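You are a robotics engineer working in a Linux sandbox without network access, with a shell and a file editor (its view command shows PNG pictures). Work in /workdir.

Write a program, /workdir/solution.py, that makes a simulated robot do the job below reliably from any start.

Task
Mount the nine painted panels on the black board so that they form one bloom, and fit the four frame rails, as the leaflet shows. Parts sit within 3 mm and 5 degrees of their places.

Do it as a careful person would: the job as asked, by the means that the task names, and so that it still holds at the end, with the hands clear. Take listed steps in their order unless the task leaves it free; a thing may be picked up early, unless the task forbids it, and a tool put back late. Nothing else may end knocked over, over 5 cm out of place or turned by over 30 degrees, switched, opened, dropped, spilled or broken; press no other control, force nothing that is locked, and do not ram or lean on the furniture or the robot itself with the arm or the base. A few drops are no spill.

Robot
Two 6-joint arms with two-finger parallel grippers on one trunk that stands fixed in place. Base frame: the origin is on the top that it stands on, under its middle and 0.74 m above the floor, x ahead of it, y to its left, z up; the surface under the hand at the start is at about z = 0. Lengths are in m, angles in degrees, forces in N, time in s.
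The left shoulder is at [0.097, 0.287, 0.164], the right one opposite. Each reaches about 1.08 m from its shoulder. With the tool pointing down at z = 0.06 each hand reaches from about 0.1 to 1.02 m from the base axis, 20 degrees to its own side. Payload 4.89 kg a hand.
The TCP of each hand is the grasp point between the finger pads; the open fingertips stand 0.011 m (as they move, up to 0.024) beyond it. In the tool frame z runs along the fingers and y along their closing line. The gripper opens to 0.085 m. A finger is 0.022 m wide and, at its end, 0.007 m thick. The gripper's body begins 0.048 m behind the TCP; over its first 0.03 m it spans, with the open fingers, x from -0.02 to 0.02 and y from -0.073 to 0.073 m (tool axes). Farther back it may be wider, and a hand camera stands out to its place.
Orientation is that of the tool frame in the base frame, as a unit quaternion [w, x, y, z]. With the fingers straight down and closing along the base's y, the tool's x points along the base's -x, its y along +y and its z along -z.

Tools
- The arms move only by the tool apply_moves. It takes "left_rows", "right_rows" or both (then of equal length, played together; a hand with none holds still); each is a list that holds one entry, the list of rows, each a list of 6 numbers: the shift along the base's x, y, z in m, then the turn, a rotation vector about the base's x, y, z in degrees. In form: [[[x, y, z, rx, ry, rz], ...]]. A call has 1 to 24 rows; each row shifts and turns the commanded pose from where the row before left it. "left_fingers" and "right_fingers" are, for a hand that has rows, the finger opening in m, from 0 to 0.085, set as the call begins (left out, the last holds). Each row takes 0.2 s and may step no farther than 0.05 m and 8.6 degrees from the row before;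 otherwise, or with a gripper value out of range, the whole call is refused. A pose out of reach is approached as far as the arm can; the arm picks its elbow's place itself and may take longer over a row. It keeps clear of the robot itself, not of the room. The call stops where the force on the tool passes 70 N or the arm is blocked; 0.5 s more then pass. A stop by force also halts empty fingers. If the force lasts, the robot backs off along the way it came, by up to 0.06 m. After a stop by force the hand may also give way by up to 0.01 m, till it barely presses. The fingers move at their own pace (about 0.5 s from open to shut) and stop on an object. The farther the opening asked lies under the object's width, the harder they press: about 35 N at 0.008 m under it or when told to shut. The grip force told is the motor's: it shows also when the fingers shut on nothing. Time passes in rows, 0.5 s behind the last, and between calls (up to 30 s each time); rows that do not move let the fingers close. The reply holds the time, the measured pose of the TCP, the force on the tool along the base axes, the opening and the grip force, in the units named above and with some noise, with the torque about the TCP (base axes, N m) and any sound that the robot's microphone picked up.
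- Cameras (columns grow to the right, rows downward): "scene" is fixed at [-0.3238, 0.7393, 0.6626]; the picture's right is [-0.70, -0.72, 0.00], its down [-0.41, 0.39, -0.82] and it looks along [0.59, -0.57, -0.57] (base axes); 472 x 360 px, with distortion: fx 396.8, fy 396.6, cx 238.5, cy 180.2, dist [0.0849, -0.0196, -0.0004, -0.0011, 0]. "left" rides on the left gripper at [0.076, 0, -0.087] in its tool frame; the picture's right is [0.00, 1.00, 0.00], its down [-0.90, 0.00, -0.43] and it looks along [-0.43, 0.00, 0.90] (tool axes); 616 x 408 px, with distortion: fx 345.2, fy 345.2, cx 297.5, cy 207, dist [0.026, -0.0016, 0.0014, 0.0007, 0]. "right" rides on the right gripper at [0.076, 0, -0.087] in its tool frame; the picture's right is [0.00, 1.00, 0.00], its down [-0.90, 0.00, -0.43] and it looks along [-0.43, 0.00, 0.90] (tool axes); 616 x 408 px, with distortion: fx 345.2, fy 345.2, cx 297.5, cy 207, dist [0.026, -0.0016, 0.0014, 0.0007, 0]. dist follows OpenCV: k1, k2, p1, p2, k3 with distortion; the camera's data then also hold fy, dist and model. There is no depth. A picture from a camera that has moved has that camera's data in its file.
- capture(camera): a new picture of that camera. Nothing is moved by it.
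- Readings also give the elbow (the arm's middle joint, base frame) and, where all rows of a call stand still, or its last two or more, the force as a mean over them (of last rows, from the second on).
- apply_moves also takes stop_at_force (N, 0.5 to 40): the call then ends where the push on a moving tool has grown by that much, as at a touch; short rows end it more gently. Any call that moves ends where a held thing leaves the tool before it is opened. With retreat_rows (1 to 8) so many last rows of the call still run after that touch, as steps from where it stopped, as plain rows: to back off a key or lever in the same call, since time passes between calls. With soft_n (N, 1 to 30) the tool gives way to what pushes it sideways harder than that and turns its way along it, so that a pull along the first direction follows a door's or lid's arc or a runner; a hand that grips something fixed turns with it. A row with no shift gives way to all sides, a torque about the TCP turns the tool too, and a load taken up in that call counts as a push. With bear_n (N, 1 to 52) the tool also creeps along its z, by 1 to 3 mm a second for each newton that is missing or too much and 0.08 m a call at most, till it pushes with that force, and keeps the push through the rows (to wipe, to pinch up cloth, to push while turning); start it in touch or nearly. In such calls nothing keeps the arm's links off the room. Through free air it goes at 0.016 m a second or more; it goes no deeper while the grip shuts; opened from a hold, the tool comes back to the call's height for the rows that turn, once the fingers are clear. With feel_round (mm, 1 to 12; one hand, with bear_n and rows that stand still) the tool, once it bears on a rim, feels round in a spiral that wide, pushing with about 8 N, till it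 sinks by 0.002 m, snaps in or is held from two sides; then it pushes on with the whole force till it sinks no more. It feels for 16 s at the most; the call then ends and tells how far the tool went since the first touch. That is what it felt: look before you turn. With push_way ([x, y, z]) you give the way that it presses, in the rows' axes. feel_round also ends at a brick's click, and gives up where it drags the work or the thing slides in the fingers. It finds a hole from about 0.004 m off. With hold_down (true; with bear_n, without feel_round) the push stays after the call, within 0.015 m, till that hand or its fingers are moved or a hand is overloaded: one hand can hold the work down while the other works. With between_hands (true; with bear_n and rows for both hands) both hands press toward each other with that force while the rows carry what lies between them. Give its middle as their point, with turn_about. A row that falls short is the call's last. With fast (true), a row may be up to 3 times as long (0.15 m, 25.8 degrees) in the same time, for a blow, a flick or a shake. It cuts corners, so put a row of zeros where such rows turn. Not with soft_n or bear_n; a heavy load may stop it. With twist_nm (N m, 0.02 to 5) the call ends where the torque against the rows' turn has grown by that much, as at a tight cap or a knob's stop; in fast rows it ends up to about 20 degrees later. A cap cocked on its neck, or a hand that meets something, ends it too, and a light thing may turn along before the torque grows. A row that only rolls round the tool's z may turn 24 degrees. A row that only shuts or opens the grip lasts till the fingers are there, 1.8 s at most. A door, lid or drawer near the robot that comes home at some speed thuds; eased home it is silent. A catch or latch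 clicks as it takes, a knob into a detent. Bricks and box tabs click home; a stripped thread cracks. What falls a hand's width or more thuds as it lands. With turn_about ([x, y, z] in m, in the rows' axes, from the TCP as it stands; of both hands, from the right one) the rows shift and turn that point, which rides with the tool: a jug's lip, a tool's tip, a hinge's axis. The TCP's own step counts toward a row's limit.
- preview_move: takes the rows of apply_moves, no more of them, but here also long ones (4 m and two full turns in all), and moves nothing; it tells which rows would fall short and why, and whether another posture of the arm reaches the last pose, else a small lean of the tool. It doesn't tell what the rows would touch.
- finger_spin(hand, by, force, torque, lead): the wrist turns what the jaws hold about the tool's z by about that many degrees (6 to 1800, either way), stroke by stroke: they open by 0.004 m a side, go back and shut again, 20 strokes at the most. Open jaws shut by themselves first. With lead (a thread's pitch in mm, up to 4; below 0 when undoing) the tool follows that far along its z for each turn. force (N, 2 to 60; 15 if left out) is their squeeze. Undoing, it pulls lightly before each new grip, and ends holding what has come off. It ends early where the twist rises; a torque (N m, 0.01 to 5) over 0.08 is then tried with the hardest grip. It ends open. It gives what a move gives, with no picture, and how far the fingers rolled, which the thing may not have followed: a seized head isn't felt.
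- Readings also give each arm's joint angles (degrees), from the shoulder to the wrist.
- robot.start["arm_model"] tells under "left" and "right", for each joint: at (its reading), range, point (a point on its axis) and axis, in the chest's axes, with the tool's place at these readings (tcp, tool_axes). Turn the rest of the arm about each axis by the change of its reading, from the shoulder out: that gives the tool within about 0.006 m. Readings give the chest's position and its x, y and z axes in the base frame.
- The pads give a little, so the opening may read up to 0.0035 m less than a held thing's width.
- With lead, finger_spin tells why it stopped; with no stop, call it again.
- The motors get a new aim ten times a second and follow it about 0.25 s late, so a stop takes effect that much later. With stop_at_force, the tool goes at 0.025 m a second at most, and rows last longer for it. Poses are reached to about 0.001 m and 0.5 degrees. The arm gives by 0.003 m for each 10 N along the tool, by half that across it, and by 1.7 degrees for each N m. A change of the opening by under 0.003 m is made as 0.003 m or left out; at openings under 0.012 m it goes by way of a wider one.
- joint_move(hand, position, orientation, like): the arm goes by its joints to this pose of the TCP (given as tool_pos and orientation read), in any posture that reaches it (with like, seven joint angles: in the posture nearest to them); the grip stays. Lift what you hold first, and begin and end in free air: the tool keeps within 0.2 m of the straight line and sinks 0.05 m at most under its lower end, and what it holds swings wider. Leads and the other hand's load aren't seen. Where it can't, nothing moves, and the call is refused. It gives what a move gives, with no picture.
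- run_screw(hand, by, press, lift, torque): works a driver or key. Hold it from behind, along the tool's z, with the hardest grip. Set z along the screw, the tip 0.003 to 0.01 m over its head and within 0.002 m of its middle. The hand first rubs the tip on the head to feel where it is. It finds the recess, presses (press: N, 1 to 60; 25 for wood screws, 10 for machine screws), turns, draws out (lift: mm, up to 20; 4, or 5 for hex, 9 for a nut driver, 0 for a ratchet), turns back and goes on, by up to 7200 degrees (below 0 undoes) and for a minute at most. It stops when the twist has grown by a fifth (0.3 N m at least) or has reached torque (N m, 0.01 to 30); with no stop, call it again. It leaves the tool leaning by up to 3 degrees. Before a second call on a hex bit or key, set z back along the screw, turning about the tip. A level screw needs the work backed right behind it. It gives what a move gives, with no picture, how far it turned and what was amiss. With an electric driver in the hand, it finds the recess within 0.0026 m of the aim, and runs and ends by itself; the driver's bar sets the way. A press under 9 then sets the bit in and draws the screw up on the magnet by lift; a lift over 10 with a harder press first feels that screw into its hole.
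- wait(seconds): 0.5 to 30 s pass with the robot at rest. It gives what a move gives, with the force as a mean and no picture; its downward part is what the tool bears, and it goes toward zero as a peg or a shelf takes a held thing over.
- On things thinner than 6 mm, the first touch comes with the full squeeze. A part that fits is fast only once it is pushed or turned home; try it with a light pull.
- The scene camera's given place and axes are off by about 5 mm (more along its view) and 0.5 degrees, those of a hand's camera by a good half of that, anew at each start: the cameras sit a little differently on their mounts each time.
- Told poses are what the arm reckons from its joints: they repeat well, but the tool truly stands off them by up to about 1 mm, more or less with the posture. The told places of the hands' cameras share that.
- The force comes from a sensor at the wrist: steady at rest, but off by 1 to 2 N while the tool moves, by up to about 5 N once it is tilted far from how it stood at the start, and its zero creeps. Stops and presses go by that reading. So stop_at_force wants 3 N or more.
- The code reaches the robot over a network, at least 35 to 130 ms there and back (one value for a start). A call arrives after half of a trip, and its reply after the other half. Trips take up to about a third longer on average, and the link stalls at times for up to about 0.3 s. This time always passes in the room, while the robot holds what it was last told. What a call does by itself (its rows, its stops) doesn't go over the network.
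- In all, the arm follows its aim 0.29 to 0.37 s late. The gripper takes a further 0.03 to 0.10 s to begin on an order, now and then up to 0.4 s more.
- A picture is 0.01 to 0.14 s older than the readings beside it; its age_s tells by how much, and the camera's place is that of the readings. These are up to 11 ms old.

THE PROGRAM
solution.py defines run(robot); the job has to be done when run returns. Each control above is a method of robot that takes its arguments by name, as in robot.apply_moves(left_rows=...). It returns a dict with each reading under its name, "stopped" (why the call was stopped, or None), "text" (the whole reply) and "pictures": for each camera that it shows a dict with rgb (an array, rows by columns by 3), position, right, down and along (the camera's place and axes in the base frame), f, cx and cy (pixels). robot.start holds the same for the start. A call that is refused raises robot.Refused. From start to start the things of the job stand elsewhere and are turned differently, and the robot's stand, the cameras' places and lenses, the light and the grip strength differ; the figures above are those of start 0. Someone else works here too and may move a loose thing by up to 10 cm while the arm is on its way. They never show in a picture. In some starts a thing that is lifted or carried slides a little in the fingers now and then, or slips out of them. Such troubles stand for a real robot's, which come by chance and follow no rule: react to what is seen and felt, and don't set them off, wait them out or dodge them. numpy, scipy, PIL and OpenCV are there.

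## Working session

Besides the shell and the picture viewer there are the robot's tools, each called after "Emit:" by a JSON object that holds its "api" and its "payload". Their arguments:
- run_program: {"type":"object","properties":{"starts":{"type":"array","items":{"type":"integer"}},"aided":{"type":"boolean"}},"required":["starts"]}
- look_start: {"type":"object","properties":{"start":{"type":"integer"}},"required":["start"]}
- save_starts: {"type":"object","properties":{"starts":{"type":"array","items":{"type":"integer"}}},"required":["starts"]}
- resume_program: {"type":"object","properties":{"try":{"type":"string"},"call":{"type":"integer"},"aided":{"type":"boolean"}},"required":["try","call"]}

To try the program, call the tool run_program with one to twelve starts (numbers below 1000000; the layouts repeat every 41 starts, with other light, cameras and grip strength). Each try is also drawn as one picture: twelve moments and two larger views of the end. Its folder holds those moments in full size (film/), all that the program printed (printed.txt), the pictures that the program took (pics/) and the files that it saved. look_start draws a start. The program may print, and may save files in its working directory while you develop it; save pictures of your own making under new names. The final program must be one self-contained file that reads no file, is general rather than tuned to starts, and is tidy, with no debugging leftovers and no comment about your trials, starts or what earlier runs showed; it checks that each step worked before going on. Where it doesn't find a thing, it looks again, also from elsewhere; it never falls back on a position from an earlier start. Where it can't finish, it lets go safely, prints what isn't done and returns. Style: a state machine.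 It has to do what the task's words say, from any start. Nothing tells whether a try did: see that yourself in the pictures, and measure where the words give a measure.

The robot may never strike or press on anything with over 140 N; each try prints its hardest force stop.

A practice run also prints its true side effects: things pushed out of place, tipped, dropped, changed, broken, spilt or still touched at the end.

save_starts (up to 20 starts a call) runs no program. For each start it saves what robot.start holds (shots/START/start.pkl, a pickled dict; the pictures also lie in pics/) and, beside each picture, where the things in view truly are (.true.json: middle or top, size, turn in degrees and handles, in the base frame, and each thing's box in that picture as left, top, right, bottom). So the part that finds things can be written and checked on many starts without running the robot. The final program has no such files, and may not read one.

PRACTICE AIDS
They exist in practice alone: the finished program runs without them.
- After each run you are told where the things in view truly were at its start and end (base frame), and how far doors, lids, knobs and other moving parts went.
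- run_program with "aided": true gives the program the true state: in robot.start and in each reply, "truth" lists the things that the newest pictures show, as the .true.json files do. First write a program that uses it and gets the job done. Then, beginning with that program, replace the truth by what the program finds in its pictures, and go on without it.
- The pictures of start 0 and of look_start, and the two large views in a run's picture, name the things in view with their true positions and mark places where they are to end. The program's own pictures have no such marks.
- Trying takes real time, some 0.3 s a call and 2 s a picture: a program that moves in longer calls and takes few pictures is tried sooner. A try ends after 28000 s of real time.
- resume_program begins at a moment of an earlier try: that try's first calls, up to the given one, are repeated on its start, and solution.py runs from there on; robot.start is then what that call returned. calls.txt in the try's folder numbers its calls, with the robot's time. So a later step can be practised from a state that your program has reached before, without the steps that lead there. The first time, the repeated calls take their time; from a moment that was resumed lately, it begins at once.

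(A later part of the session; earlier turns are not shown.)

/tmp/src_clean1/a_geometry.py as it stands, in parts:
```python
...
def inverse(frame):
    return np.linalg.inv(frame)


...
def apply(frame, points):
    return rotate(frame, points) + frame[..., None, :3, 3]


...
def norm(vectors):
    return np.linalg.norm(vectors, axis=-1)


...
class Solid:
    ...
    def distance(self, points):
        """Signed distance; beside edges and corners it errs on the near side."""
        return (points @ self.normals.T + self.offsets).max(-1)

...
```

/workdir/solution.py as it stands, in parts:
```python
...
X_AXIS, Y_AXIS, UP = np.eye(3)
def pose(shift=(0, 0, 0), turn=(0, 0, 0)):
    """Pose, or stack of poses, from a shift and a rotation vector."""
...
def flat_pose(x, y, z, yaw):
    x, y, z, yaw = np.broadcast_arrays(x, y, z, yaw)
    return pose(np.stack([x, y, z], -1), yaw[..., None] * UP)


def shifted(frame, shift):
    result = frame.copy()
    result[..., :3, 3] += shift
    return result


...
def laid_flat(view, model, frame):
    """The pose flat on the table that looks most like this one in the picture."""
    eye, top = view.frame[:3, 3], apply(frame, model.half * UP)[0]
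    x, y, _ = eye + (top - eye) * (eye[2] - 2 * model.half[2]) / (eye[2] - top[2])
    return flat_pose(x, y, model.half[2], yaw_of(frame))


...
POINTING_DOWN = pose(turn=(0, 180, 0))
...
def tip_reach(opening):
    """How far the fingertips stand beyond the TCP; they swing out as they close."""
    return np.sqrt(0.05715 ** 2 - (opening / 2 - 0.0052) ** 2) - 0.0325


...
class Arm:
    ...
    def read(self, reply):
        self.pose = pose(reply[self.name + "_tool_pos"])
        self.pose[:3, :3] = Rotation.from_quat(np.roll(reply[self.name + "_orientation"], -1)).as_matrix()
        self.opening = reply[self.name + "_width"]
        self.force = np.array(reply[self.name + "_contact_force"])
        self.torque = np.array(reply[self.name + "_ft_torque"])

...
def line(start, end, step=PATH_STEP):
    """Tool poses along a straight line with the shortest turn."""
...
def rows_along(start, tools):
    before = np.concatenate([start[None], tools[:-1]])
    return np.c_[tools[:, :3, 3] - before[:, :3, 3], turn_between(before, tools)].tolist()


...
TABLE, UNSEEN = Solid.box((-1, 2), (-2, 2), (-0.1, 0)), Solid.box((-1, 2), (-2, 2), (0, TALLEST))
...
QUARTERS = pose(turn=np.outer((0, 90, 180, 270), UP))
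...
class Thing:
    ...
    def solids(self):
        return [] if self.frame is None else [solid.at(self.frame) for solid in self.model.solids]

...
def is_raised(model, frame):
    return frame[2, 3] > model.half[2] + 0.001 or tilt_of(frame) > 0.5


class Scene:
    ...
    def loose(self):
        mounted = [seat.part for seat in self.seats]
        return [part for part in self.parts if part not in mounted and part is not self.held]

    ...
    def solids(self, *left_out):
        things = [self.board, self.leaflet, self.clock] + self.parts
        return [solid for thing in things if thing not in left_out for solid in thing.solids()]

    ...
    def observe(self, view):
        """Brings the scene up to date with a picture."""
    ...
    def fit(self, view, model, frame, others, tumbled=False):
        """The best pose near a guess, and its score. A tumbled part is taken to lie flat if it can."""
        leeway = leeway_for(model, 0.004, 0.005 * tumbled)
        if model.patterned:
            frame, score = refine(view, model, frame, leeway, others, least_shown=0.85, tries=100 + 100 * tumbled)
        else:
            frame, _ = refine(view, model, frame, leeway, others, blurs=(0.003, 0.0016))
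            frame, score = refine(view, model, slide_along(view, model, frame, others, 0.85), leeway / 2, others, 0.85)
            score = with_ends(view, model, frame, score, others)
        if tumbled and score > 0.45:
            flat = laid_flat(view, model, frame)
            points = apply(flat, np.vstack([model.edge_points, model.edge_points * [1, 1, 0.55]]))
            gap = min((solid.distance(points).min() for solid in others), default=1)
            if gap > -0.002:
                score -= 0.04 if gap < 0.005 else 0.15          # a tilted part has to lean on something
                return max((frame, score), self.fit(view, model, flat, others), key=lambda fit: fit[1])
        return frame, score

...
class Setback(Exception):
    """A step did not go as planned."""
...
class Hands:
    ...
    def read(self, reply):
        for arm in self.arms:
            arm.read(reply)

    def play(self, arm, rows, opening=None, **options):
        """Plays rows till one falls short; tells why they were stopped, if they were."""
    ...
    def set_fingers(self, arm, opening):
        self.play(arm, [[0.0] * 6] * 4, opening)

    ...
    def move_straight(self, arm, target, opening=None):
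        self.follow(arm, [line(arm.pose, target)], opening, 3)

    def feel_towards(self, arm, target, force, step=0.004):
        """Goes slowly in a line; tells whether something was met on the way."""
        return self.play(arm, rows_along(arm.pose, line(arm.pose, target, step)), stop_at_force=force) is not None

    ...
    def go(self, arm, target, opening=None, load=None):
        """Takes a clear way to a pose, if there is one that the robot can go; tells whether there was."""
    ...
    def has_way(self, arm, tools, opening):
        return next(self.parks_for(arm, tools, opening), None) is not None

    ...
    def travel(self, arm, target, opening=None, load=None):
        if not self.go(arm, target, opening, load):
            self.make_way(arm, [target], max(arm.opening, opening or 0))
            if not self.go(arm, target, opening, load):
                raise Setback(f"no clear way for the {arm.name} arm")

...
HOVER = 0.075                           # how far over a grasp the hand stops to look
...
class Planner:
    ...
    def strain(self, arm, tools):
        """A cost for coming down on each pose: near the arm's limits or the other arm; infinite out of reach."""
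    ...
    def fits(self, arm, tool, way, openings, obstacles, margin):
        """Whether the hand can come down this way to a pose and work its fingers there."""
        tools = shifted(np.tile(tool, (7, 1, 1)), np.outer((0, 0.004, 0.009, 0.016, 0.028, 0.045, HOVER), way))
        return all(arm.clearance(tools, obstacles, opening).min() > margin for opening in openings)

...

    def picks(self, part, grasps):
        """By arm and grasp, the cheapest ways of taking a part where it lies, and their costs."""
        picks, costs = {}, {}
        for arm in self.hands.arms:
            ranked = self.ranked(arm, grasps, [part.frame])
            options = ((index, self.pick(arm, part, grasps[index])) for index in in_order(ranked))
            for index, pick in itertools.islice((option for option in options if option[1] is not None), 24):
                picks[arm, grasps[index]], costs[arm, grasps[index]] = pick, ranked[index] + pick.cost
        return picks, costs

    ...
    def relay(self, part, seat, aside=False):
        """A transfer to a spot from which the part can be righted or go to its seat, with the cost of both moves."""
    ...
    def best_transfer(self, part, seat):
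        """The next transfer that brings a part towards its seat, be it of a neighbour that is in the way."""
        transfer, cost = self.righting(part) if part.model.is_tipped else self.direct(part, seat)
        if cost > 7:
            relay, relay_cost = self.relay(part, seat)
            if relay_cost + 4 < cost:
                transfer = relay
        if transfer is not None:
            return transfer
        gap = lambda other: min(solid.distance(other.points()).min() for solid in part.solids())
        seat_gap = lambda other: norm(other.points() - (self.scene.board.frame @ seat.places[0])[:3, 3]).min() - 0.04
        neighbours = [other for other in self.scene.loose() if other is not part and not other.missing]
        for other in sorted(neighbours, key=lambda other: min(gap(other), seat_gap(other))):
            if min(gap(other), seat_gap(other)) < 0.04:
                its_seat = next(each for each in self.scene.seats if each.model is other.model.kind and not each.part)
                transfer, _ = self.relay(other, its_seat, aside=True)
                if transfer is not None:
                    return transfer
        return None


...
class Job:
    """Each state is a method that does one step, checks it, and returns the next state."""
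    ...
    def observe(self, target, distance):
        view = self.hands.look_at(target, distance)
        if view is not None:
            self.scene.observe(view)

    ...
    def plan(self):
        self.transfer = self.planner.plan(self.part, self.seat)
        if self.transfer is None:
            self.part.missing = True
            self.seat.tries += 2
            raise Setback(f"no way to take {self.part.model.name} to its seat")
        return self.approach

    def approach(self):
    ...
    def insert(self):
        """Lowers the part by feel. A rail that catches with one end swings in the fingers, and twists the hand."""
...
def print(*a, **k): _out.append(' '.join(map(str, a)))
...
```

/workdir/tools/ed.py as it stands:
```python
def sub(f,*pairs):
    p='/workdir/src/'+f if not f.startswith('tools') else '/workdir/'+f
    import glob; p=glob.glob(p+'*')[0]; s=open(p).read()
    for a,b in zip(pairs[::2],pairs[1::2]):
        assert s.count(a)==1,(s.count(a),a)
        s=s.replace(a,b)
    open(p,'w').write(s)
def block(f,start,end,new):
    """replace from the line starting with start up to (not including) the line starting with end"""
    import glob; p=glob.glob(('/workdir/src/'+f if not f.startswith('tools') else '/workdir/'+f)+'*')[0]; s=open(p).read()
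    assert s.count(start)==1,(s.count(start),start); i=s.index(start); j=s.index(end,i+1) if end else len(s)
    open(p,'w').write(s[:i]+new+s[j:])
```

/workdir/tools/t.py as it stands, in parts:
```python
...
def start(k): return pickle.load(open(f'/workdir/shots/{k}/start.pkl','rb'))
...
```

```bash
cd /workdir; cat src/f_motion.py; sed -n 1,183p src/d_arm.py
```

```text
# ---------------------------------------------------------------- moving and looking

PARK_BEARINGS = (5, 40, 75, 110)
ROOM, CLEARANCE = 0.004, 0.004          # to the robot itself, and to things, on the way
GIVE = 0.0003                           # how far the hand yields to a push of one newton


class Setback(Exception):
    """A step did not go as planned."""


def at_height(frame, height):
    return shifted(frame, (height - frame[2, 3]) * UP)


def plumb_legs(start, end):
    return [line(start, end)] if abs(end[2, 3] - start[2, 3]) > 0.001 else []


def is_clear(gaps, least):
    """Whether the gaps along a way are wide enough. They may be narrower if they widen away from its ends."""
    widest = np.minimum(np.maximum.accumulate(gaps), np.maximum.accumulate(gaps[::-1])[::-1])
    return (gaps > np.minimum(least, widest - 0.002)).all()


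def viewpoints(target, distances, slants, yaws):
    """Tool poses from which the hand camera looks at the target, at a slant from straight down."""
    distance, slant, yaw = grid(distances, slants, yaws).T
    tools = pose(turn=yaw[:, None] * UP) @ pose(turn=np.outer(25.5 - slant, (0, 1, 0))) @ POINTING_DOWN
    cameras = tools @ CAMERA_MOUNT
    return shifted(tools, target - distance[:, None] * cameras[:, :3, 2] - cameras[:, :3, 3]), slant


class Hands:
    """Moves the arms clear of each other and of the scene, and takes their pictures."""

    def __init__(self, robot, arms, scene):
        self.robot, self.arms, self.scene = robot, arms, scene
        self.viewed = []                # the tool poses of the pictures since a part was last taken

    def other(self, arm):
        return self.arms[arm is self.arms[0]]

    def parks(self, arm):
        return [arm.station(bearing, 0.29, 0.38) for bearing in PARK_BEARINGS]

    def read(self, reply):
        for arm in self.arms:
            arm.read(reply)

    def play(self, arm, rows, opening=None, **options):
        """Plays rows till one falls short; tells why they were stopped, if they were."""
        if opening is not None:
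            options[arm.name + "_fingers"] = float(np.clip(opening, 0, MAX_OPENING))
        for first in range(0, len(rows), 24):
            reply = self.robot.apply_moves(**{arm.name + "_rows": [rows[first:first + 24]]}, **options)
            self.read(reply)
            if reply["stopped"] or "out of reach" in reply["text"]:
                return reply["stopped"]
        return None

    def set_fingers(self, arm, opening):
        self.play(arm, [[0.0] * 6] * 4, opening)

    def rows_for(self, arm, legs, pace):
        """Rows along the legs of a path, with a pause at each corner and a rest at the end."""
        rows, start = [], arm.pose
        for leg in legs:
            leg = np.concatenate([line(a, b, PATH_STEP * 1.1) for a, b in zip([start, *leg], leg)])
            rows += rows_along(start, leg[::-pace][::-1]) + [[0.0] * 6]
            start = leg[-1]
        return rows + [[0.0] * 6]

    def follow(self, arm, legs, opening=None, pace=4):
        """Goes along the legs. An arm that has been leaning on something ends a little off, and goes on."""
        stopped = self.play(arm, self.rows_for(arm, legs, pace), opening)
        shift, turn = gap_between(arm.pose, legs[-1][-1])
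        if not stopped and (shift > 0.0015 or turn > 1) and shift < 0.02 and turn < 6:
            stopped = self.play(arm, self.rows_for(arm, [legs[-1][-1:]], pace))
            shift, turn = gap_between(arm.pose, legs[-1][-1])
        if stopped or shift > 0.004 or turn > 2:
            raise Setback(f"the {arm.name} arm did not get through: {stopped or 'out of reach'}")

    def move_straight(self, arm, target, opening=None):
        self.follow(arm, [line(arm.pose, target)], opening, 3)

    def feel_towards(self, arm, target, force, step=0.004):
        """Goes slowly in a line; tells whether something was met on the way."""
        return self.play(arm, rows_along(arm.pose, line(arm.pose, target, step)), stop_at_force=force) is not None

    def feel_round(self, arm):
        """Leans lightly on a part and feels round till it sinks into its seat. If it doesn't, the hand eases off."""
        if not self.play(arm, [[0.0] * 6] * 3, bear_n=8, push_way=[0, 0, -1], feel_round=3):
            self.play(arm, [[*(GIVE * arm.force), 0.0, 0.0, 0.0], [0.0] * 6])

    def in_reach(self, arm, legs):
        """The robot's own word on whether it can go along these legs."""
        share = 24 // len(legs)
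        tools = np.concatenate([leg[::-int(np.ceil(len(leg) / share))][::-1] for leg in legs])
        reply = self.robot.preview_move(**{arm.name + "_rows": [rows_along(arm.pose, tools)]})
        return "every row is in reach" in reply["text"]

    def routes(self, arm, start, end):
        """Ways of going up or down, across, and up or down again, each as a list of legs."""
        low, high = sorted((start[2, 3], end[2, 3]))
        levels = np.array([0.09, 0.16, 0.24, 0.33, 0.42])
        between, above = levels[(levels > low + 0.02) & (levels < high - 0.02)], levels[levels > high + 0.01]
        heights = [high, *between[::-1], *([low] if high > low + 0.02 else []), *above]
        bearing = np.mean([np.degrees(np.arctan2(*(tool[:2, 3] - arm.shoulder[:2])[::-1])) for tool in (start, end)])
        roll = arm.solve(np.array([start, end]))[0][:, 5].mean()
        for detour, height in itertools.product((False, True), heights):
            first, last = at_height(start, height), at_height(end, height)
            stops = [first, *([arm.station(arm.side * bearing, 0.42, height, arm.side * roll)] if detour else []), last]
            for curved in (False, True):
                across = [arm.leg(a, b, curved) for a, b in zip(stops, stops[1:])]
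                yield plumb_legs(start, first) + across + plumb_legs(last, end)

    def clear_routes(self, arm, start, end, other_tool, opening, load=None):
        """The ways that are clear. None ends near the other arm, but for its base and shoulder."""
        links, obstacles = self.other(arm).links(other_tool), self.scene.obstacles()
        if arm.room(end[None], links, opening)[0] < -0.03 or arm.gap_to(end[None], links[2:])[0] < ARMS_APART:
            return
        for legs in self.routes(arm, start, end):
            tools = np.concatenate([start[None], *legs])
            if (is_clear(arm.room(tools, links, opening), ROOM)
                    and is_clear(arm.clearance(tools, obstacles, opening, load), CLEARANCE)):
                yield legs

    def route(self, arm, start, end, other_tool, opening):
        return next(self.clear_routes(arm, start, end, other_tool, opening), None)

    def go(self, arm, target, opening=None, load=None):
        """Takes a clear way to a pose, if there is one that the robot can go; tells whether there was."""
        ways = self.clear_routes(arm, arm.pose, target, self.other(arm).pose, max(arm.opening, opening or 0), load)
        for legs in itertools.islice(ways, 5):
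            if self.in_reach(arm, legs):
                self.follow(arm, legs, opening, 4 if load is None else 3)
                return True
        return False

    def parks_for(self, arm, tools, opening):
        """Poses at which the other arm can stay or park, so that this one gets through the tool poses."""
        other = self.other(arm)
        stops = [arm.pose, *tools]
        parks = [other.pose] + self.parks(other)
        gaps = np.array([arm.gap_to(np.array(tools), other.links(park)).min() for park in parks])
        for park in (parks[index] for index in np.argsort(-np.minimum(gaps, 0.035).round(2), kind="stable")):
            if all(self.route(arm, a, b, park, opening) for a, b in zip(stops, stops[1:])):
                if park is other.pose or self.route(other, other.pose, park, arm.pose, other.opening):
                    yield park

    def has_way(self, arm, tools, opening):
        return next(self.parks_for(arm, tools, opening), None) is not None

    def make_way(self, arm, tools, opening):
        other = self.other(arm)
        return any(park is other.pose or self.go(other, park) for park in self.parks_for(arm, tools, opening))

    def travel(self, arm, target, opening=None, load=None):
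        if not self.go(arm, target, opening, load):
            self.make_way(arm, [target], max(arm.opening, opening or 0))
            if not self.go(arm, target, opening, load):
                raise Setback(f"no clear way for the {arm.name} arm")

    def park(self, arm):
        self.travel(arm, self.parks(arm)[0], MAX_OPENING)

    def look(self, arm):
        self.read(self.robot.wait(seconds=0.5))
        links = np.concatenate([arm.links()[:4], self.other(arm).links(), POST])
        radii = 0.8 * np.r_[LINK_RADII[:4], LINK_RADII, POST_RADII]
        view = View(self.robot.capture(camera=arm.name)["pictures"][arm.name], arm, links, radii)
        self.viewed.append(arm.pose)
        table = view.table_colour()
        if table is not None:
            arm.balance = TABLE_RGB / table
        view.balance = np.float32(arm.balance)
        return view

    def free_viewpoints(self, arm, target, distances, slants):
        """Reachable tool poses with a clear sight of the target, and their slants."""
        tools, slants = viewpoints(target, distances, slants, np.arange(-180.0, 180, 30))
        eyes = (tools @ CAMERA_MOUNT)[:, :3, 3]
        sights = np.stack([eyes, np.broadcast_to(target, eyes.shape)], 1)[:, None]
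        free = (segment_distances(sights, arm.solve(tools)[1][:, :4])[:, 0] > LINK_RADII[:4]).all(1)
        free &= (arm.room(tools) > 0.015) & (arm.clearance(tools, self.scene.obstacles(), MAX_OPENING) > 0.02)
        other = self.other(arm)
        free &= np.max([arm.gap_to(tools, other.links(park)) for park in self.parks(other)], 0) > 0.03
        for solid in self.scene.leaflet.solids():
            free &= ~solid.hides(eyes, target)
        return tools[free], slants[free]

    def go_and_look(self, options):
        """The picture from the first of the (arm, tool pose) options that can be reached."""
        for arm, tool in options[:8]:
            if self.make_way(arm, [tool], MAX_OPENING) and arm.room(tool[None], self.other(arm).links())[0] > 0:
                if self.go(arm, tool, MAX_OPENING):
                    return self.look(arm)
        return None

    def look_at(self, target, distance, lengthwise=None):
        """A picture of a place, if possible from elsewhere than the last ones. A long thing is seen from its side."""
        options, earlier = [], np.array(self.viewed[-40:]).reshape(-1, 4, 4)
        slants = (0.0, 12.0, 25.5) if lengthwise is None else (25.5, 36.0)
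        for arm in self.arms:
            for tool, slant in zip(*self.free_viewpoints(arm, target, distance * np.array([1, 1.2]), slants)):
                shift, turn = gap_between(arm.pose, tool)
                cost = slant / 25 + shift / 0.5 + turn / 200 + 4 * norm(tool[:3, 3] - target) / distance
                cost += 8 * (arm.board is None)
                if lengthwise is not None:
                    cost += 10 * (1 - abs(tool[:3, 1] @ lengthwise))
                if len(earlier):
                    shifts, turns = gap_between(earlier, tool)
                    cost += 3 * np.exp(-shifts / 0.08 - turns / 90).sum()
                options.append((cost, arm, tool))
        return self.go_and_look([option[1:] for option in sorted(options, key=lambda option: option[0])])

    def calibrate(self, arm):
        """Finds how the hand camera truly sits, and where the board is for this arm, from views of the board."""
        board = self.scene.board
        spots = apply(board.frame, grid((-0.04, 0.04), (-0.05, 0.05), (BOARD_TOP,)))
        found = [self.free_viewpoints(arm, spot, (0.2, 0.27), (10.0, 25.5, 38.0)) for spot in spots]
        tools, slants = (np.concatenate(column) for column in zip(*found))
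        measured = []
        for tool in in_touring_order(arm, varied(tools, np.abs(slants - 25.5) / 40, 6)):
            view = self.go_and_look([(arm, tool)])
            if view is not None:
                others = self.scene.solids(board)
                frame, score = refine(view, board.model, board.frame, leeway_for(board.model, 0.004, 0.001), others)
                if score > STILL_THERE:
                    frame = polish(view, board.model, frame, leeway_for(board.model, 0.002, 0.002), others)
                    measured.append((view, measure_edges(view, board.model, frame, 2.0, others)))
        if len(measured) < 3:
            return []

        def misfit(steps):
            frame = nudged(board.frame, steps[6:])
            return np.concatenate([edge_misfit(view, nudged(view.frame, steps[:6]), frame, edges)
                                   for view, edges in measured])

        steps = solve_robustly(misfit, np.array([0.003] * 3 + [0.35] * 3 + [0.005, 0.005, 0, 0, 0, 1]))
        arm.mount, arm.board = nudged(arm.mount, steps[:6]), nudged(board.frame, steps[6:])
        self.scene.set_board(arm.board)
        return [view for view, _ in measured]


def varied(tools, costs, count):
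    """So many of the poses, cheap and unlike one another in place and turn."""
    traits = np.c_[tools[:, :3, 3] / 0.08, tools[:, :3, 0]]
    chosen, novelty = [], np.full(len(tools), 9.0)
    for _ in range(min(count, len(tools))):
        chosen.append((novelty - costs).argmax())
        novelty = np.minimum(novelty, norm(traits - traits[chosen[-1]]))
    return tools[chosen]


def in_touring_order(arm, tools):
    return tools[np.argsort(arm.solve(tools)[0][:, 5])] if len(tools) else tools


# ---------------------------------------------------------------- the arms

POINTING_DOWN = pose(turn=(0, 180, 0))
CAMERA_MOUNT = pose((0.076, 0, -0.087)) @ pose(turn=(0, -25.5, 0)) @ pose(turn=(0, 0, 90))
MAX_OPENING = 0.085
UPPER_ARM, FOREARM, WRIST_LINK, TOOL_LENGTH, SIDE_OFFSET = 0.425, 0.392, 0.1, 0.242, 0.134
JOINT_LOW = np.array([-165, -90, 12, -60, 15, -170])
JOINT_HIGH = np.array([165, 107, 161, 265, 165, 170])
# Capsules: base, shoulder, upper arm, elbow, forearm, two wrist links, gripper, knuckles, camera, fingers.
LINK_RADII = np.array([0.095, 0.09, 0.047, 0.064, 0.052, 0.044, 0.07, 0.044, 0.022, 0.016, 0.014])
FIRST_HAND_LINK = 5
ARMS_APART = 0.02                   # what the robot keeps between its arms
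PATH_STEP, PATH_TURN = 0.01, 1.85   # between the poses of a planned path; a row covers up to four
POST = np.array([[[0, 0, 0], [0, 0, 0.07]], [[-0.07, 0, 0.09], [0.04, 0, 0.09]], [[0, 0, 0.1], [-0.19, 0, 0.7]]])
POST_RADII = np.array([0.045, 0.02, 0.03])
POST_SOLID = Solid.around(np.vstack([circle(0.057, z, 16) for z in (0, 0.11)]))
BASE_SOLID = Solid.around(np.vstack([circle(0.109, z, 16) for z in (0.03, 0.2)]))       # what the first joint sweeps


def tip_reach(opening):
    """How far the fingertips stand beyond the TCP; they swing out as they close."""
    return np.sqrt(0.05715 ** 2 - (opening / 2 - 0.0052) ** 2) - 0.0325


def hand_balls(opening):
    """The fingers, knuckles, body and camera as balls in the tool frame: middles and radii."""
    tip, inner = tip_reach(opening), opening / 2
    groups = [(grid((-0.0075, 0, 0.0075), (-inner - 0.0035, inner + 0.0035), (tip - 0.0035, tip - 0.011)), 0.0036),
              (grid((-0.004, 0.004), (-inner - 0.0097, inner + 0.0097), (tip - 0.0098, tip - 0.016)), 0.0038),
              (grid((-0.005, 0.005), (-inner - 0.0075, inner + 0.0075), (tip - 0.022, tip - 0.032)), 0.007),
              (grid((0,), (-inner - 0.012, inner + 0.012), (tip - 0.046,)), 0.014),
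              (grid((0,), (-0.035 - inner * 0.45, 0, 0.035 + inner * 0.45), (-0.05, -0.075)), 0.021),
              (grid((0,), (0,), (-0.1, -0.14, -0.18)), 0.045),
              (grid((-0.05,), (0,), (-0.11,)), 0.025),
              (grid((0.08,), (0,), (-0.095,)), 0.024)]
    return np.vstack([g for g, _ in groups]), np.concatenate([np.full(len(g), r) for g, r in groups])


class Arm:
    """One arm: its kinematics, its state as last read, and what the calibration found."""

    def __init__(self, name, start):
        self.name = name
        self.side = 1 if name == "left" else -1
        self.shoulder = np.array(start["arm_model"][name]["point"][0]) + start["chest position"]
        self.base = BASE_SOLID.at(pose(self.shoulder * [1, 1, 0]))
        self.read(start)
        self.mount = inverse(self.pose) @ camera_pose(start["pictures"][name])      # refined by calibration
        self.board = None               # the board's pose as this arm measures it
        self.balance = np.ones(3)       # the camera's white balance

    def read(self, reply):
        self.pose = pose(reply[self.name + "_tool_pos"])
        self.pose[:3, :3] = Rotation.from_quat(np.roll(reply[self.name + "_orientation"], -1)).as_matrix()
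        self.opening = reply[self.name + "_width"]
        self.force = np.array(reply[self.name + "_contact_force"])
        self.torque = np.array(reply[self.name + "_ft_torque"])

    def wrist_frame(self, places, fingers):
        """Heading of the arm's plane, its two level axes, and the direction of the wrist link."""
        reach = places - TOOL_LENGTH * fingers - self.shoulder
        radius = np.maximum(norm(reach[:, :2]), SIDE_OFFSET + 1e-6)
        heading = np.arctan2(reach[:, 1], reach[:, 0]) + self.side * np.arcsin(SIDE_OFFSET / radius)
        outward = np.c_[np.cos(heading), np.sin(heading), np.zeros(len(heading))]
        across = np.cross(UP, outward)
        return heading, outward, across, unit(np.cross(fingers, across))

    def solve(self, tools, opening=MAX_OPENING):
        """Joint angles and link capsules for a stack of tool poses."""
        places, closing, fingers = tools[:, :3, 3], tools[:, :3, 1], tools[:, :3, 2]
        heading, outward, across, link = self.wrist_frame(places, fingers)
        wrist = places - TOOL_LENGTH * fingers
        hinge = wrist - WRIST_LINK * link
        out, up = dot(hinge - self.shoulder, outward), hinge[:, 2] - self.shoulder[2]
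        bend = np.arccos(np.clip((out ** 2 + up ** 2 - UPPER_ARM ** 2 - FOREARM ** 2)
                                 / (2 * UPPER_ARM * FOREARM), -1, 1))
        lift = np.arctan2(out, up) - np.arctan2(FOREARM * np.sin(bend), UPPER_ARM + FOREARM * np.cos(bend))
        ahead = -tools[:, :3, 0]
        joints = np.degrees(np.c_[-self.side * heading, lift, bend,
                                  lift + bend + np.arctan2(link[:, 2], dot(link, outward)),
                                  np.arccos(np.clip(-self.side * dot(fingers, across), -1, 1)),
                                  self.side * np.arctan2(dot(ahead, np.cross(link, fingers)), dot(ahead, link))])
        shoulder = np.broadcast_to(self.shoulder, places.shape)
        elbow = shoulder + UPPER_ARM * (np.sin(lift)[:, None] * outward + np.cos(lift)[:, None] * UP)
        inward = -self.side * across
        knuckles, camera = places - 0.06 * fingers, (tools @ CAMERA_MOUNT)[:, :3, 3]
        ends = [(shoulder * [1, 1, 0], shoulder), (shoulder, shoulder + 0.142 * inward),
                (shoulder + 0.138 * inward, elbow + 0.138 * inward), (elbow, elbow + 0.138 * inward),
                (elbow, hinge - SIDE_OFFSET * inward), (hinge - SIDE_OFFSET * inward, hinge),
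                (hinge + 0.008 * link, wrist), (wrist - 0.024 * fingers, places - 0.08 * fingers),
                (knuckles - 0.05 * closing, knuckles + 0.05 * closing), (camera, camera),
                (places - opening / 2 * closing, places + opening / 2 * closing)]
        return joints, np.array(ends).transpose(2, 0, 1, 3)

    def links(self, tool=None):
        return self.solve((self.pose if tool is None else tool)[None])[1][0]

    def room(self, tools, other_links=None, opening=MAX_OPENING):
        """For each tool pose, the gap to the robot itself; -1 where a joint is out of range."""
        joints, links = self.solve(tools, opening)
        hand = slice(FIRST_HAND_LINK, None)
        pairs = [(hand, links[:, :3], LINK_RADII[:3]), (slice(1, None), POST, POST_RADII)]
        if other_links is not None:
            pairs.append((slice(1, None), other_links, LINK_RADII + ARMS_APART))
        gaps = [(segment_distances(links[:, mine], theirs) - LINK_RADII[mine, None] - radii).min((1, 2))
                for mine, theirs, radii in pairs]
        in_range = ((joints > JOINT_LOW) & (joints < JOINT_HIGH)).all(1)
        return np.where(in_range, np.min(gaps, 0), -1.0)

    def gap_to(self, tools, other_links):
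        """For each tool pose, the gap to the other arm, or to its last links."""
        radii = LINK_RADII[:, None] + LINK_RADII[-len(other_links):]
        return (segment_distances(self.solve(tools)[1], other_links) - radii).min((1, 2))

    def clearance(self, tools, solids, opening, load=None):
        """For each tool pose, the gap from the hand, wrist and load (points in the tool frame) to the solids."""
        middles, radii = hand_balls(opening)
        if load is not None:
            middles, radii = np.vstack([middles, load]), np.r_[radii, np.zeros(len(load))]
        wrist = self.solve(tools)[1][:, 4:8].reshape(len(tools), -1, 3)
        points = np.concatenate([apply(tools, middles), wrist], 1)
        radii = np.r_[radii, np.full(wrist.shape[1], 0.058)]
        gaps = np.full(len(tools), 1.0)
        low, high = points.min((0, 1)) - 0.1, points.max((0, 1)) + 0.1
        for solid in solids:
            if (solid.corners.max(0) > low).all() and (solid.corners.min(0) < high).all():
                gaps = np.minimum(gaps, (solid.distance(points) - radii).min(1))
        return gaps

    def leg(self, start, end, curved=False):
        """Tool poses along a line, or an arc round the base; the wrist rolls within its range."""
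        rolls = self.solve(np.array([start, end]))[0][:, 5]
        offsets = np.array([start[:3, 3], end[:3, 3]]) - self.shoulder
        radii, bearings = norm(offsets[:, :2]), np.arctan2(offsets[:, 1], offsets[:, 0])

        def along(count):
            share = np.linspace(0, 1, count + 1)[:, None]
            blend = lambda a, b: a + share * (b - a)
            places = blend(*offsets)
            if curved:
                places[:, :2] = blend(*radii) * np.c_[np.cos(blend(*bearings)), np.sin(blend(*bearings))]
            places += self.shoulder
            fingers = unit(blend(start[:3, 2], end[:3, 2]))
            link = self.wrist_frame(places, fingers)[3]
            roll = np.radians(self.side * blend(*rolls))
            back = -(np.cos(roll) * link + np.sin(roll) * np.cross(link, fingers))
            tools = pose(places)
            tools[:, :3, :3] = np.stack([back, np.cross(fingers, back), fingers], -1)
            return tools

        rough = along(12)
        shifts, turns = gap_between(rough[:-1], rough[1:])
        return along(max(1, int(np.ceil(12 * max(shifts.max() / PATH_STEP, turns.max() / PATH_TURN)))))[1:]

    def station(self, bearing, radius, height, roll=0.0):
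        """Tool pose that points down at a place given round the arm's base; bearings count outward."""
        bearing = np.radians(self.side * bearing)
        place = self.shoulder * [1, 1, 0] + [radius * np.cos(bearing), radius * np.sin(bearing), height]
        heading = np.degrees(self.wrist_frame(place[None], -UP[None])[0][0])
        return flat_pose(*place, heading + roll) @ POINTING_DOWN


def line(start, end, step=PATH_STEP):
    """Tool poses along a straight line with the shortest turn."""
    shift, turn = end[:3, 3] - start[:3, 3], turn_between(start, end)
    count = max(1, int(np.ceil(max(norm(shift) / step, norm(turn) / (PATH_TURN + 0.2)))))
    share = np.arange(1, count + 1)[:, None] / count
    tools = pose(turn=share * turn) @ start
    tools[:, :3, 3] = start[:3, 3] + share * shift
    return tools


def rows_along(start, tools):
    before = np.concatenate([start[None], tools[:-1]])
    return np.c_[tools[:, :3, 3] - before[:, :3, 3], turn_between(before, tools)].tolist()


def camera_pose(picture):
    frame = pose(picture["position"])
    frame[:3, :3] = Rotation.from_matrix(np.c_[picture["right"], picture["down"], picture["along"]]).as_matrix()
    return frame
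```

```bash
cd /workdir; cat tools/build.py; sed -n 345,350p runs/039_start744/calls.txt | cut -c1-150; python3 tools/build.py; cat >> solution.py <<'E'

def run(robot):
    np.set_printoptions(precision=4, suppress=True)
    robot.start['pictures'] = {c: robot.capture(camera=c)['pictures'][c] for c in ('left', 'right')}
    J = Job(robot); H = J.hands; arm = H.arms[1]
    def where():
        r = robot.capture(camera='right')
        return [t for t in r['truth'] if 'rail' in t['name']]
    def show():
        T = where(); print([(t['name'][0], np.round(t['centre'], 4).tolist(), t['yaw'], t['tilt']) for t in T]); return T
    T = show()
    def drag(c, top, yaw, shift, n):
        tool = flat_pose(c[0], c[1], top + tip_reach(0), yaw) @ POINTING_DOWN
        H.move_straight(arm, shifted(tool, .08 * UP), 0.0)
        H.move_straight(arm, shifted(tool, .008 * UP), 0.0)
        print('touch', H.feel_towards(arm, shifted(tool, -.004 * UP), 3, .003), arm.pose[2, 3] - tool[2, 3], arm.force)
        print(H.play(arm, rows_along(arm.pose, line(arm.pose, shifted(arm.pose, np.array(shift)), .004)), bear_n=n), arm.pose[:3, 3] - tool[:3, 3], arm.force)
        H.move_straight(arm, shifted(arm.pose, .12 * UP)); H.set_fingers(arm, .085); show()
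    drag((.346, -.176), .018, 3, (0, .025, 0), 4)
    drag((.332, -.295), .022, 0, (0, -.025, 0), 4)
    drag((.349, -.204), .022, 4, (.03, 0, 0), 4)
    drag((.312, -.255), .022, 92, (0, -.02, 0), 4)
E
```

```text
import glob,sys,os,base64,textwrap
def source():
    s=''.join(open(f).read() for f in sorted(glob.glob('/workdir/src/*.py')))
    b=base64.b64encode(open('/workdir/v/bloom.webp','rb').read()).decode() if os.path.exists('/workdir/v/bloom.webp') else ''
    return s.replace('@BLOOM@','\n'.join(textwrap.wrap(b,116)))
if __name__=='__main__':
    s=source(); open('/workdir/tools/sol.py','w').write(s)
    if 'dev' in sys.argv: s+=open('/workdir/tools/dev.py').read()
    if 'drop' in sys.argv: s+=open('/workdir/tools/drop.py').read()
    if 'lib' not in sys.argv: open('/workdir/solution.py','w').write(s)
345 542.8 s apply_moves
346 543.9 s wait
347 543.9 s capture
348 572.8 s preview_move
349 577.3 s apply_moves
350 578.4 s wait
```

Emit:
{"api": "resume_program", "payload": {"try": "039_start744", "call": 347, "aided": true}}

```text
start 744: the program ran to its end; ended at 599 s after 35 calls; force stops 0; side effects: none; picture: runs/040_start744/film.png
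truly, at the start (base frame, m): painted panel middle [0.022, 0.268, 0.009], turned -80.0 degrees; painted panel middle [0.161, 0.053, 0.009], turned 164.0 degrees; painted panel middle [0.413, 0.487, 0.009], turned -73.0 degrees; painted panel middle [0.145, 0.27, 0.009], turned -101.0 degrees; painted panel middle [0.415, 0.234, 0.009], turned 88.0 degrees; painted panel middle [0.327, 0.427, 0.009], turned -131.0 degrees; painted panel middle [0.212, 0.278, 0.009], turned 89.0 degrees; painted panel middle [0.294, 0.23, 0.009], turned -32.0 degrees; painted panel middle [0.53, 0.312, 0.009], turned -151.0 degrees; short frame rail middle [0.318, -0.15, 0.011], turned 5.0 degrees; long frame rail middle [0.349, -0.202, 0.011], turned 3.0 degrees; short frame rail middle [0.312, -0.255, 0.011], turned 2.0 degrees; long frame rail middle [0.332, -0.295, 0.011], turned 0.0 degrees; framing leaflet middle [0.628, 0.006, 0.133], turned -88.0 degrees; back board middle [0.332, 0.03, 0.016], turned -90.0 degrees
truly, at the end (base frame, m): painted panel middle [0.386, 0.095, 0.018], turned -90.0 degrees; painted panel middle [0.386, 0.036, 0.018], turned -90.0 degrees; painted panel middle [0.387, -0.03, 0.018], turned -90.0 degrees; painted panel middle [0.326, 0.096, 0.018], turned -90.0 degrees; painted panel middle [0.326, 0.036, 0.018], turned -90.0 degrees; painted panel middle [0.326, -0.029, 0.018], turned -90.0 degrees; painted panel middle [0.271, 0.096, 0.018], turned -90.0 degrees; painted panel middle [0.271, 0.036, 0.018], turned -90.0 degrees; painted panel middle [0.271, -0.03, 0.018], turned -90.0 degrees; short frame rail middle [0.347, -0.153, 0.009], turned 2.0 degrees; long frame rail middle [0.351, -0.204, 0.011], turned 4.0 degrees; short frame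 rail middle [0.313, -0.273, 0.011], turned 3.0 degrees; long frame rail middle [0.332, -0.303, 0.011], turned 0.0 degrees; poured clock face middle [0.337, -0.43, 0.034], turned -70.0 degrees; back board middle [0.331, 0.031, 0.016], turned -90.0 degrees; clock case middle [0.357, -0.65, 0.021], turned -90.0 degrees
[('s', [0.346, -0.176, 0.009], 3.0, 90), ('l', [0.349, -0.204, 0.011], 4.0, 0), ('s', [0.312, -0.255, 0.011], 2.0, 0), ('l', [0.332, -0.295, 0.011], 0.0, 0)]
touch True -0.0009129378964045295 [ 0.4 -0.4  0. ]
None [ 0.0002  0.0243 -0.0008] [-0.5 -2.5  3.4]
[('s', [0.347, -0.153, 0.009], 2.0, 90), ('l', [0.349, -0.204, 0.011], 4.0, 0), ('s', [0.312, -0.255, 0.011], 2.0, 0), ('l', [0.332, -0.295, 0.011], 0.0, 0)]
touch True -0.0007129378964045377 [ 0.3 -0.3 -0.1]
None [ 0.0005 -0.0257  0.001 ] [-0.7 -0.5  4.5]
[('s', [0.347, -0.153, 0.009], 2.0, 90), ('l', [0.349, -0.204, 0.011], 4.0, 0), ('s', [0.312, -0.255, 0.011], 2.0, 0), ('l', [0.332, -0.303, 0.011], 0.0, 0)]
touch True -0.0009129378964045365 [0.4 0.4 0.2]
None [ 0.0297 -0.0004 -0.0007] [-1.6  0.2  3.4]
[('s', [0.347, -0.153, 0.009], 2.0, 90), ('l', [0.351, -0.204, 0.011], 4.0, 0), ('s', [0.312, -0.255, 0.011], 2.0, 0), ('l', [0.332, -0.303, 0.011], 0.0, 0)]
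touch True -0.0009129378964045365 [ 0.6 -0.4  0.1]
None [ 0.0007 -0.019  -0.0007] [2.1 2.9 4.8]
[('s', [0.347, -0.153, 0.009], 2.0, 90), ('l', [0.351, -0.204, 0.011], 4.0, 0), ('s', [0.313, -0.273, 0.011], 3.0, 0), ('l', [0.332, -0.303, 0.011], 0.0, 0)]
```

```bash
cd /workdir; python3 - <<'E'
s=open('solution.py').read()
i=s.index("    drag((.346, -.176)")
s=s[:i]+'''    def go(k, yaw, shift, n):
        t = T[k]; print('--', k, yaw, shift, n)
        drag(t['centre'], 2 * t['centre'][2], t['yaw'] + yaw, shift, n)
    for k, yaw, shift, n in [(0, 90, (0, .025, 0), 8), (1, 0, (.025, 0, 0), 8), (1, 0, (-.025, 0, 0), 14), (1, 90, (0, .015, 0), 8), (3, 90, (0, -.02, 0), 4), (3, 90, (0, .02, 0), 8), (2, 0, (.025, 0, 0), 8), (2, 90, (0, .02, 0), 8)]:
        T = where(); go(k, yaw, shift, n)
'''
s=s.replace("print([(t['name'][0], np.round(t['centre'], 4).tolist(), t['yaw'], t['tilt']) for t in T])","print([(np.round(t['centre'][:2], 4).tolist(), t['yaw'], t['tilt']) for t in T])").replace("print('touch', H.feel_towards(arm, shifted(tool, -.004 * UP), 3, .003), arm.pose[2, 3] - tool[2, 3], arm.force)","H.feel_towards(arm, shifted(tool, -.004 * UP), 3, .003)")
open('solution.py','w').write(s)
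E
```

```text
(no output)
```

Emit:
{"api": "resume_program", "payload": {"try": "039_start744", "call": 347, "aided": true}}

```text
start 744: the program ran to its end; ended at 660 s after 76 calls; force stops 0; side effects: none; picture: runs/041_start744/film.png
truly, at the start (base frame, m): painted panel middle [0.022, 0.268, 0.009], turned -80.0 degrees; painted panel middle [0.161, 0.053, 0.009], turned 164.0 degrees; painted panel middle [0.413, 0.487, 0.009], turned -73.0 degrees; painted panel middle [0.145, 0.27, 0.009], turned -101.0 degrees; painted panel middle [0.415, 0.234, 0.009], turned 88.0 degrees; painted panel middle [0.327, 0.427, 0.009], turned -131.0 degrees; painted panel middle [0.212, 0.278, 0.009], turned 89.0 degrees; painted panel middle [0.294, 0.23, 0.009], turned -32.0 degrees; painted panel middle [0.53, 0.312, 0.009], turned -151.0 degrees; short frame rail middle [0.318, -0.15, 0.011], turned 5.0 degrees; long frame rail middle [0.349, -0.202, 0.011], turned 3.0 degrees; short frame rail middle [0.312, -0.255, 0.011], turned 2.0 degrees; long frame rail middle [0.332, -0.295, 0.011], turned 0.0 degrees; framing leaflet middle [0.628, 0.006, 0.133], turned -88.0 degrees; back board middle [0.332, 0.03, 0.016], turned -90.0 degrees
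truly, at the end (base frame, m): painted panel middle [0.386, 0.095, 0.018], turned -90.0 degrees; painted panel middle [0.386, 0.036, 0.018], turned -90.0 degrees; painted panel middle [0.387, -0.03, 0.018], turned -90.0 degrees; painted panel middle [0.326, 0.096, 0.018], turned -90.0 degrees; painted panel middle [0.326, 0.036, 0.018], turned -90.0 degrees; painted panel middle [0.326, -0.029, 0.018], turned -90.0 degrees; painted panel middle [0.271, 0.096, 0.018], turned -90.0 degrees; painted panel middle [0.271, 0.036, 0.018], turned -90.0 degrees; painted panel middle [0.271, -0.03, 0.018], turned -90.0 degrees; short frame rail middle [0.347, -0.153, 0.009], turned 1.0 degrees; long frame rail middle [0.342, -0.189, 0.011], turned 3.0 degrees; short frame rail middle [0.325, -0.236, 0.011], turned 3.0 degrees; long frame rail middle [0.333, -0.296, 0.011], turned 2.0 degrees; poured clock face middle [0.337, -0.43, 0.034], turned -70.0 degrees; back board middle [0.331, 0.031, 0.016], turned -90.0 degrees; framing leaflet middle [0.628, 0.006, 0.133], turned -88.0 degrees
[([0.346, -0.176], 3.0, 90), ([0.349, -0.204], 4.0, 0), ([0.312, -0.255], 2.0, 0), ([0.332, -0.295], 0.0, 0)]
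-- 0 90 (0, 0.025, 0) 8
None [ 0.0007  0.0239 -0.0007] [ 0.9 -5.1  8. ]
[([0.347, -0.153], 1.0, 90), ([0.349, -0.204], 4.0, 0), ([0.312, -0.255], 2.0, 0), ([0.332, -0.295], 0.0, 0)]
-- 1 0 (0.025, 0, 0) 8
None [ 0.0244  0.     -0.0007] [-4.  -0.2  6.5]
[([0.347, -0.153], 1.0, 90), ([0.363, -0.203], 4.0, 0), ([0.312, -0.255], 2.0, 0), ([0.332, -0.295], 0.0, 0)]
-- 1 0 (-0.025, 0, 0) 14
None [-0.0214  0.     -0.0007] [ 8.4 -1.2 14. ]
[([0.347, -0.153], 1.0, 90), ([0.341, -0.203], 4.0, 0), ([0.312, -0.255], 2.0, 0), ([0.332, -0.295], 0.0, 0)]
-- 1 90 (0, 0.015, 0) 8
None [ 0.0008  0.0149 -0.0009] [ 0.5 -3.7  8.1]
[([0.347, -0.153], 1.0, 90), ([0.342, -0.189], 3.0, 0), ([0.312, -0.255], 2.0, 0), ([0.332, -0.295], 0.0, 0)]
-- 3 90 (0, -0.02, 0) 4
None [ 0.0003 -0.0182 -0.0008] [0.9 3.2 4.6]
[([0.347, -0.153], 1.0, 90), ([0.342, -0.189], 3.0, 0), ([0.312, -0.255], 2.0, 0), ([0.332, -0.313], 1.0, 0)]
-- 3 90 (0, 0.02, 0) 8
None [ 0.0007  0.0181 -0.0006] [ 1.3 -5.   8.1]
[([0.347, -0.153], 1.0, 90), ([0.342, -0.189], 3.0, 0), ([0.312, -0.255], 2.0, 0), ([0.333, -0.296], 2.0, 0)]
-- 2 0 (0.025, 0, 0) 8
None [ 0.0257  0.0006 -0.001 ] [-2.6 -0.9  9.5]
[([0.347, -0.153], 1.0, 90), ([0.342, -0.189], 3.0, 0), ([0.324, -0.255], 2.0, 0), ([0.333, -0.296], 2.0, 0)]
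-- 2 90 (0, 0.02, 0) 8
None [ 0.0012  0.0187 -0.0008] [-0.6 -4.8  7.9]
[([0.347, -0.153], 1.0, 90), ([0.342, -0.189], 3.0, 0), ([0.325, -0.236], 3.0, 0), ([0.333, -0.296], 2.0, 0)]
```

```bash
cd /workdir; cat src/a_geometry.py | sed -n 1,100p; cat > /tmp/e.py <<'E'
import sys; sys.path.insert(0,'/workdir/tools')
from ed import *
sub('e','''        if tumbled and score > 0.45:
            flat = laid_flat(view, model, frame)
''','''        if tumbled and score > 0.45:
            score += 30 * min(0, apply(frame, model.edge_points)[:, 2].min() + 0.002)       # it can't be in the table
            flat = laid_flat(view, model, frame)
''')
sub('g','''    def picks(self, part, grasps):''','''    def slide_for(self, part):
        """The arm, and the two tool poses between which its shut fingertips draw a part into the open; or None."""
        obstacles, lengths, options = self.scene.obstacles(part), np.arange(0, 0.051, 0.005), []
        top = shifted(part.frame, (part.model.half[2] + tip_reach(0)) * UP)
        for frame in top @ pose(turn=np.outer(range(0, 360, 45), UP)):
            shifts = np.outer(lengths, frame[:3, 0])
            points = part.points() + shifts[:, None]
            gaps = np.min([solid.distance(points) for solid in obstacles if solid is not TABLE], 0)
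            is_free = np.minimum.accumulate(gaps.min(1)) > min(gaps[0].min(), 0.004) - 0.001
            rooms = np.minimum(gaps, 0.022).mean(1) - 0.03 * lengths
            gains = is_free * (rooms - rooms[0])
            for arm, turn in itertools.product(self.hands.arms, QUARTERS[::2]) if gains.max() > 0.001 else ():
                tools = shifted(np.tile(frame @ turn @ POINTING_DOWN, (2, 1, 1)), shifts[[0, gains.argmax()]])
                cost = self.strain(arm, tools).sum() - gains.max() / 0.0005
                if np.isfinite(cost) and all(self.fits(arm, tool, UP, (0,), obstacles, 0.002) for tool in tools):
                    options.append((cost, arm, tools))
        options = sorted(options, key=lambda option: option[0])
        return next(((arm, tools) for _, arm, tools in options if self.hands.has_way(arm, tools[:1], 0)), None)

    def picks(self, part, grasps):''',
'''        gap = lambda other: min(solid.distance(other.points()).min() for solid in part.solids())
        seat_gap = lambda other: norm(other.points() - (self.scene.board.frame @ seat.places[0])[:3, 3]).min() - 0.04
        neighbours = [other for other in self.scene.loose() if other is not part and not other.missing]
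        for other in sorted(neighbours, key=lambda other: min(gap(other), seat_gap(other))):
            if min(gap(other), seat_gap(other)) < 0.04:
                its_seat = next(each for each in self.scene.seats if each.model is other.model.kind and not each.part)
                transfer, _ = self.relay(other, its_seat, aside=True)
                if transfer is not None:
                    return transfer
        return None
''','''        for other in self.in_the_way(part, seat):
            its_seat = next(each for each in self.scene.seats if each.model is other.model.kind and not each.part)
            transfer, _ = self.relay(other, its_seat, aside=True)
            if transfer is not None:
                return transfer
        return None

    def in_the_way(self, part, seat):
        """The loose parts that lie close by a part or its seat, nearest first."""
        middle = (self.scene.board.frame @ seat.places[0])[:3, 3]
        gaps = {other: min(norm(other.points() - middle).min() - 0.04,
                           *(solid.distance(other.points()).min() for solid in part.solids()))
                for other in self.scene.loose() if other is not part and not other.missing}
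        return [other for other in sorted(gaps, key=gaps.get) if gaps[other] < 0.04]
''')
sub('h','''        if self.transfer is None:
            self.part.missing = True
            self.seat.tries += 2
            raise Setback(f"no way to take {self.part.model.name} to its seat")
        return self.approach
''','''        return self.slide if self.transfer is None else self.approach

    def slide(self):
        """As a last resort, the shut fingertips draw a part that can't be taken, or a neighbour, into the open."""
        hands = self.hands
        for part in [self.part] + self.planner.in_the_way(self.part, self.seat) if self.seat.tries > 3 else ():
            choice = None if is_raised(part.model, part.frame) else self.planner.slide_for(part)
            if choice is not None:
                arm, (start, end) = choice
                hands.travel(arm, shifted(start, 0.05 * UP), 0.0)
                part.missing = part.tumbled = True
                if hands.feel_towards(arm, shifted(start, -0.004 * UP), 4):
                    hands.play(arm, rows_along(start, line(start, end, 0.004)), bear_n=10)
                    part.frame = end @ inverse(start) @ part.frame
                hands.move_straight(arm, shifted(arm.pose, HOVER * UP))
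                self.observe(part.frame[:3, 3], 0.25 + part.model.half[0])
                return self.choose
        self.part.missing = True
        self.seat.tries += 2
        raise Setback(f"no way to take {self.part.model.name} to its seat")
''')
E
python3 /tmp/e.py; python3 tools/prime.py 039_start744 347; tail -22 solution.py | cut -c1-150
```

```text
"""Mounts nine painted panels and four frame rails on the black board of the "Framed Bloom" kit.

The hand cameras find the parts by fitting models of them, and are calibrated on the board.
A state machine then takes the parts in the leaflet's order and checks each step.
Lengths are in metres, angles in degrees, and poses are 4 x 4 matrices in the base frame.
"""
import base64
import copy
import functools
import itertools
from dataclasses import dataclass, field

import cv2
import numpy as np
from scipy.optimize import least_squares
from scipy.spatial import ConvexHull
from scipy.spatial.transform import Rotation

# ---------------------------------------------------------------- geometry

X_AXIS, Y_AXIS, UP = np.eye(3)


def pose(shift=(0, 0, 0), turn=(0, 0, 0)):
    """Pose, or stack of poses, from a shift and a rotation vector."""
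    shift, turn = np.broadcast_arrays(np.asarray(shift, float), np.asarray(turn, float))
    result = np.tile(np.eye(4), shift.shape[:-1] + (1, 1))
    result[..., :3, :3] = Rotation.from_rotvec(np.radians(turn)).as_matrix()
    result[..., :3, 3] = shift
    return result


def flat_pose(x, y, z, yaw):
    x, y, z, yaw = np.broadcast_arrays(x, y, z, yaw)
    return pose(np.stack([x, y, z], -1), yaw[..., None] * UP)


def shifted(frame, shift):
    result = frame.copy()
    result[..., :3, 3] += shift
    return result


def inverse(frame):
    return np.linalg.inv(frame)


def rotate(frame, vectors):
    return vectors @ np.swapaxes(frame[..., :3, :3], -1, -2)


def apply(frame, points):
    return rotate(frame, points) + frame[..., None, :3, 3]


def turn_between(start, end):
    """Rotation vector, about the base axes, that turns one pose into another."""
    return Rotation.from_matrix(rotate(start, end[..., :3, :3])).as_rotvec(degrees=True)


def gap_between(start, end):
    return norm(end[..., :3, 3] - start[..., :3, 3]), norm(turn_between(start, end))


def yaw_of(frame):
    return np.degrees(np.arctan2(frame[1, 0], frame[0, 0]))


def tilt_of(frame):
    return np.degrees(np.arccos(np.clip(frame[2, 2], -1, 1)))


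def norm(vectors):
    return np.linalg.norm(vectors, axis=-1)


def unit(vectors):
    return vectors / np.maximum(norm(vectors), 1e-12)[..., None]


def dot(a, b):
    return (a * b).sum(-1)


def grid(*axes):
    return np.stack(np.meshgrid(*axes, indexing="ij"), -1).reshape(-1, len(axes)).astype(float)


def spread(low, high, step):
    """Middles of equal cells, about one step wide, between two bounds."""
    count = max(1, round((high - low) / step))
    return low + (np.arange(count) + 0.5) * (high - low) / count


def circle(radius, z, count):
    angle = np.arange(count) * 2 * np.pi / count
    return np.c_[radius * np.cos(angle), radius * np.sin(angle), np.full(count, z)]


def segment_distances(first, second):
    try: _job.run()
    except (Exception, KeyboardInterrupt): print(traceback.format_exc()); _b.print(traceback.format_exc()[-600:])
    open('trace.txt', 'w').write('\n'.join(_out) + '\n')
    _b.print(rec.n, 'calls', rec.t, 's; misses', sum('check_entry>align' in l for l in _out), 'presses', sum('press>' in l for l in _out), '|', ' / '.
    st = dict(robot.start)
    pickle.dump((st, rec.log), open('log.pkl', 'wb'))

def _prime(s):
    S=s.scene
    for a in s.hands.arms:
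        x={'left': [[-1.017, -0.522, 5.01], [-0.042, -0.024, -0.001], [331.332, 30.278, -0.0], [0.0, 0.0, 0.103]], 'right': [[-0.517, 0.792, 0.248], [
        if x: x=np.array(x); a.mount=CAMERA_MOUNT@pose(x[0]/1000,x[1]); a.board=pose(x[2]/1000,x[3]); S.board.frame=a.board; S.board.missing=False
    for n,f in [('leaflet', [[0.9993908270190958, -0.03489949670250097, 0.0, 0.628], [0.03489949670250097, 0.9993908270190958, 0.0, 0.006], [0.0, 0.0,
        t=S.clock if n=='clock face' else S.leaflet; t.frame=np.array(f); t.missing=False
    for n,f in [('panel 1', [[1.0, 0.0, 0.0, 0.386], [0.0, 1.0, 0.0, 0.095], [0.0, 0.0, 1.0, 0.018], [0.0, 0.0, 0.0, 1.0]]), ('panel 2', [[1.0, 0.0, 0
        p=next(p for p in S.parts if p.model.name==n); p.frame=np.array(f); p.missing=False; seat=next(x for x in S.seats if x.model is p.model)
        if norm(p.frame[:3,3]-(S.board.frame@seat.places[0])[:3,3])<.004: seat.part=p
        else: p.missing=p.tumbled=True
    for p in S.parts[9:]: p.tumbled=True
    return s.survey
_rise=Job.rise
Job.rise=lambda s:(_prime(s),_rise(s))[0]
```

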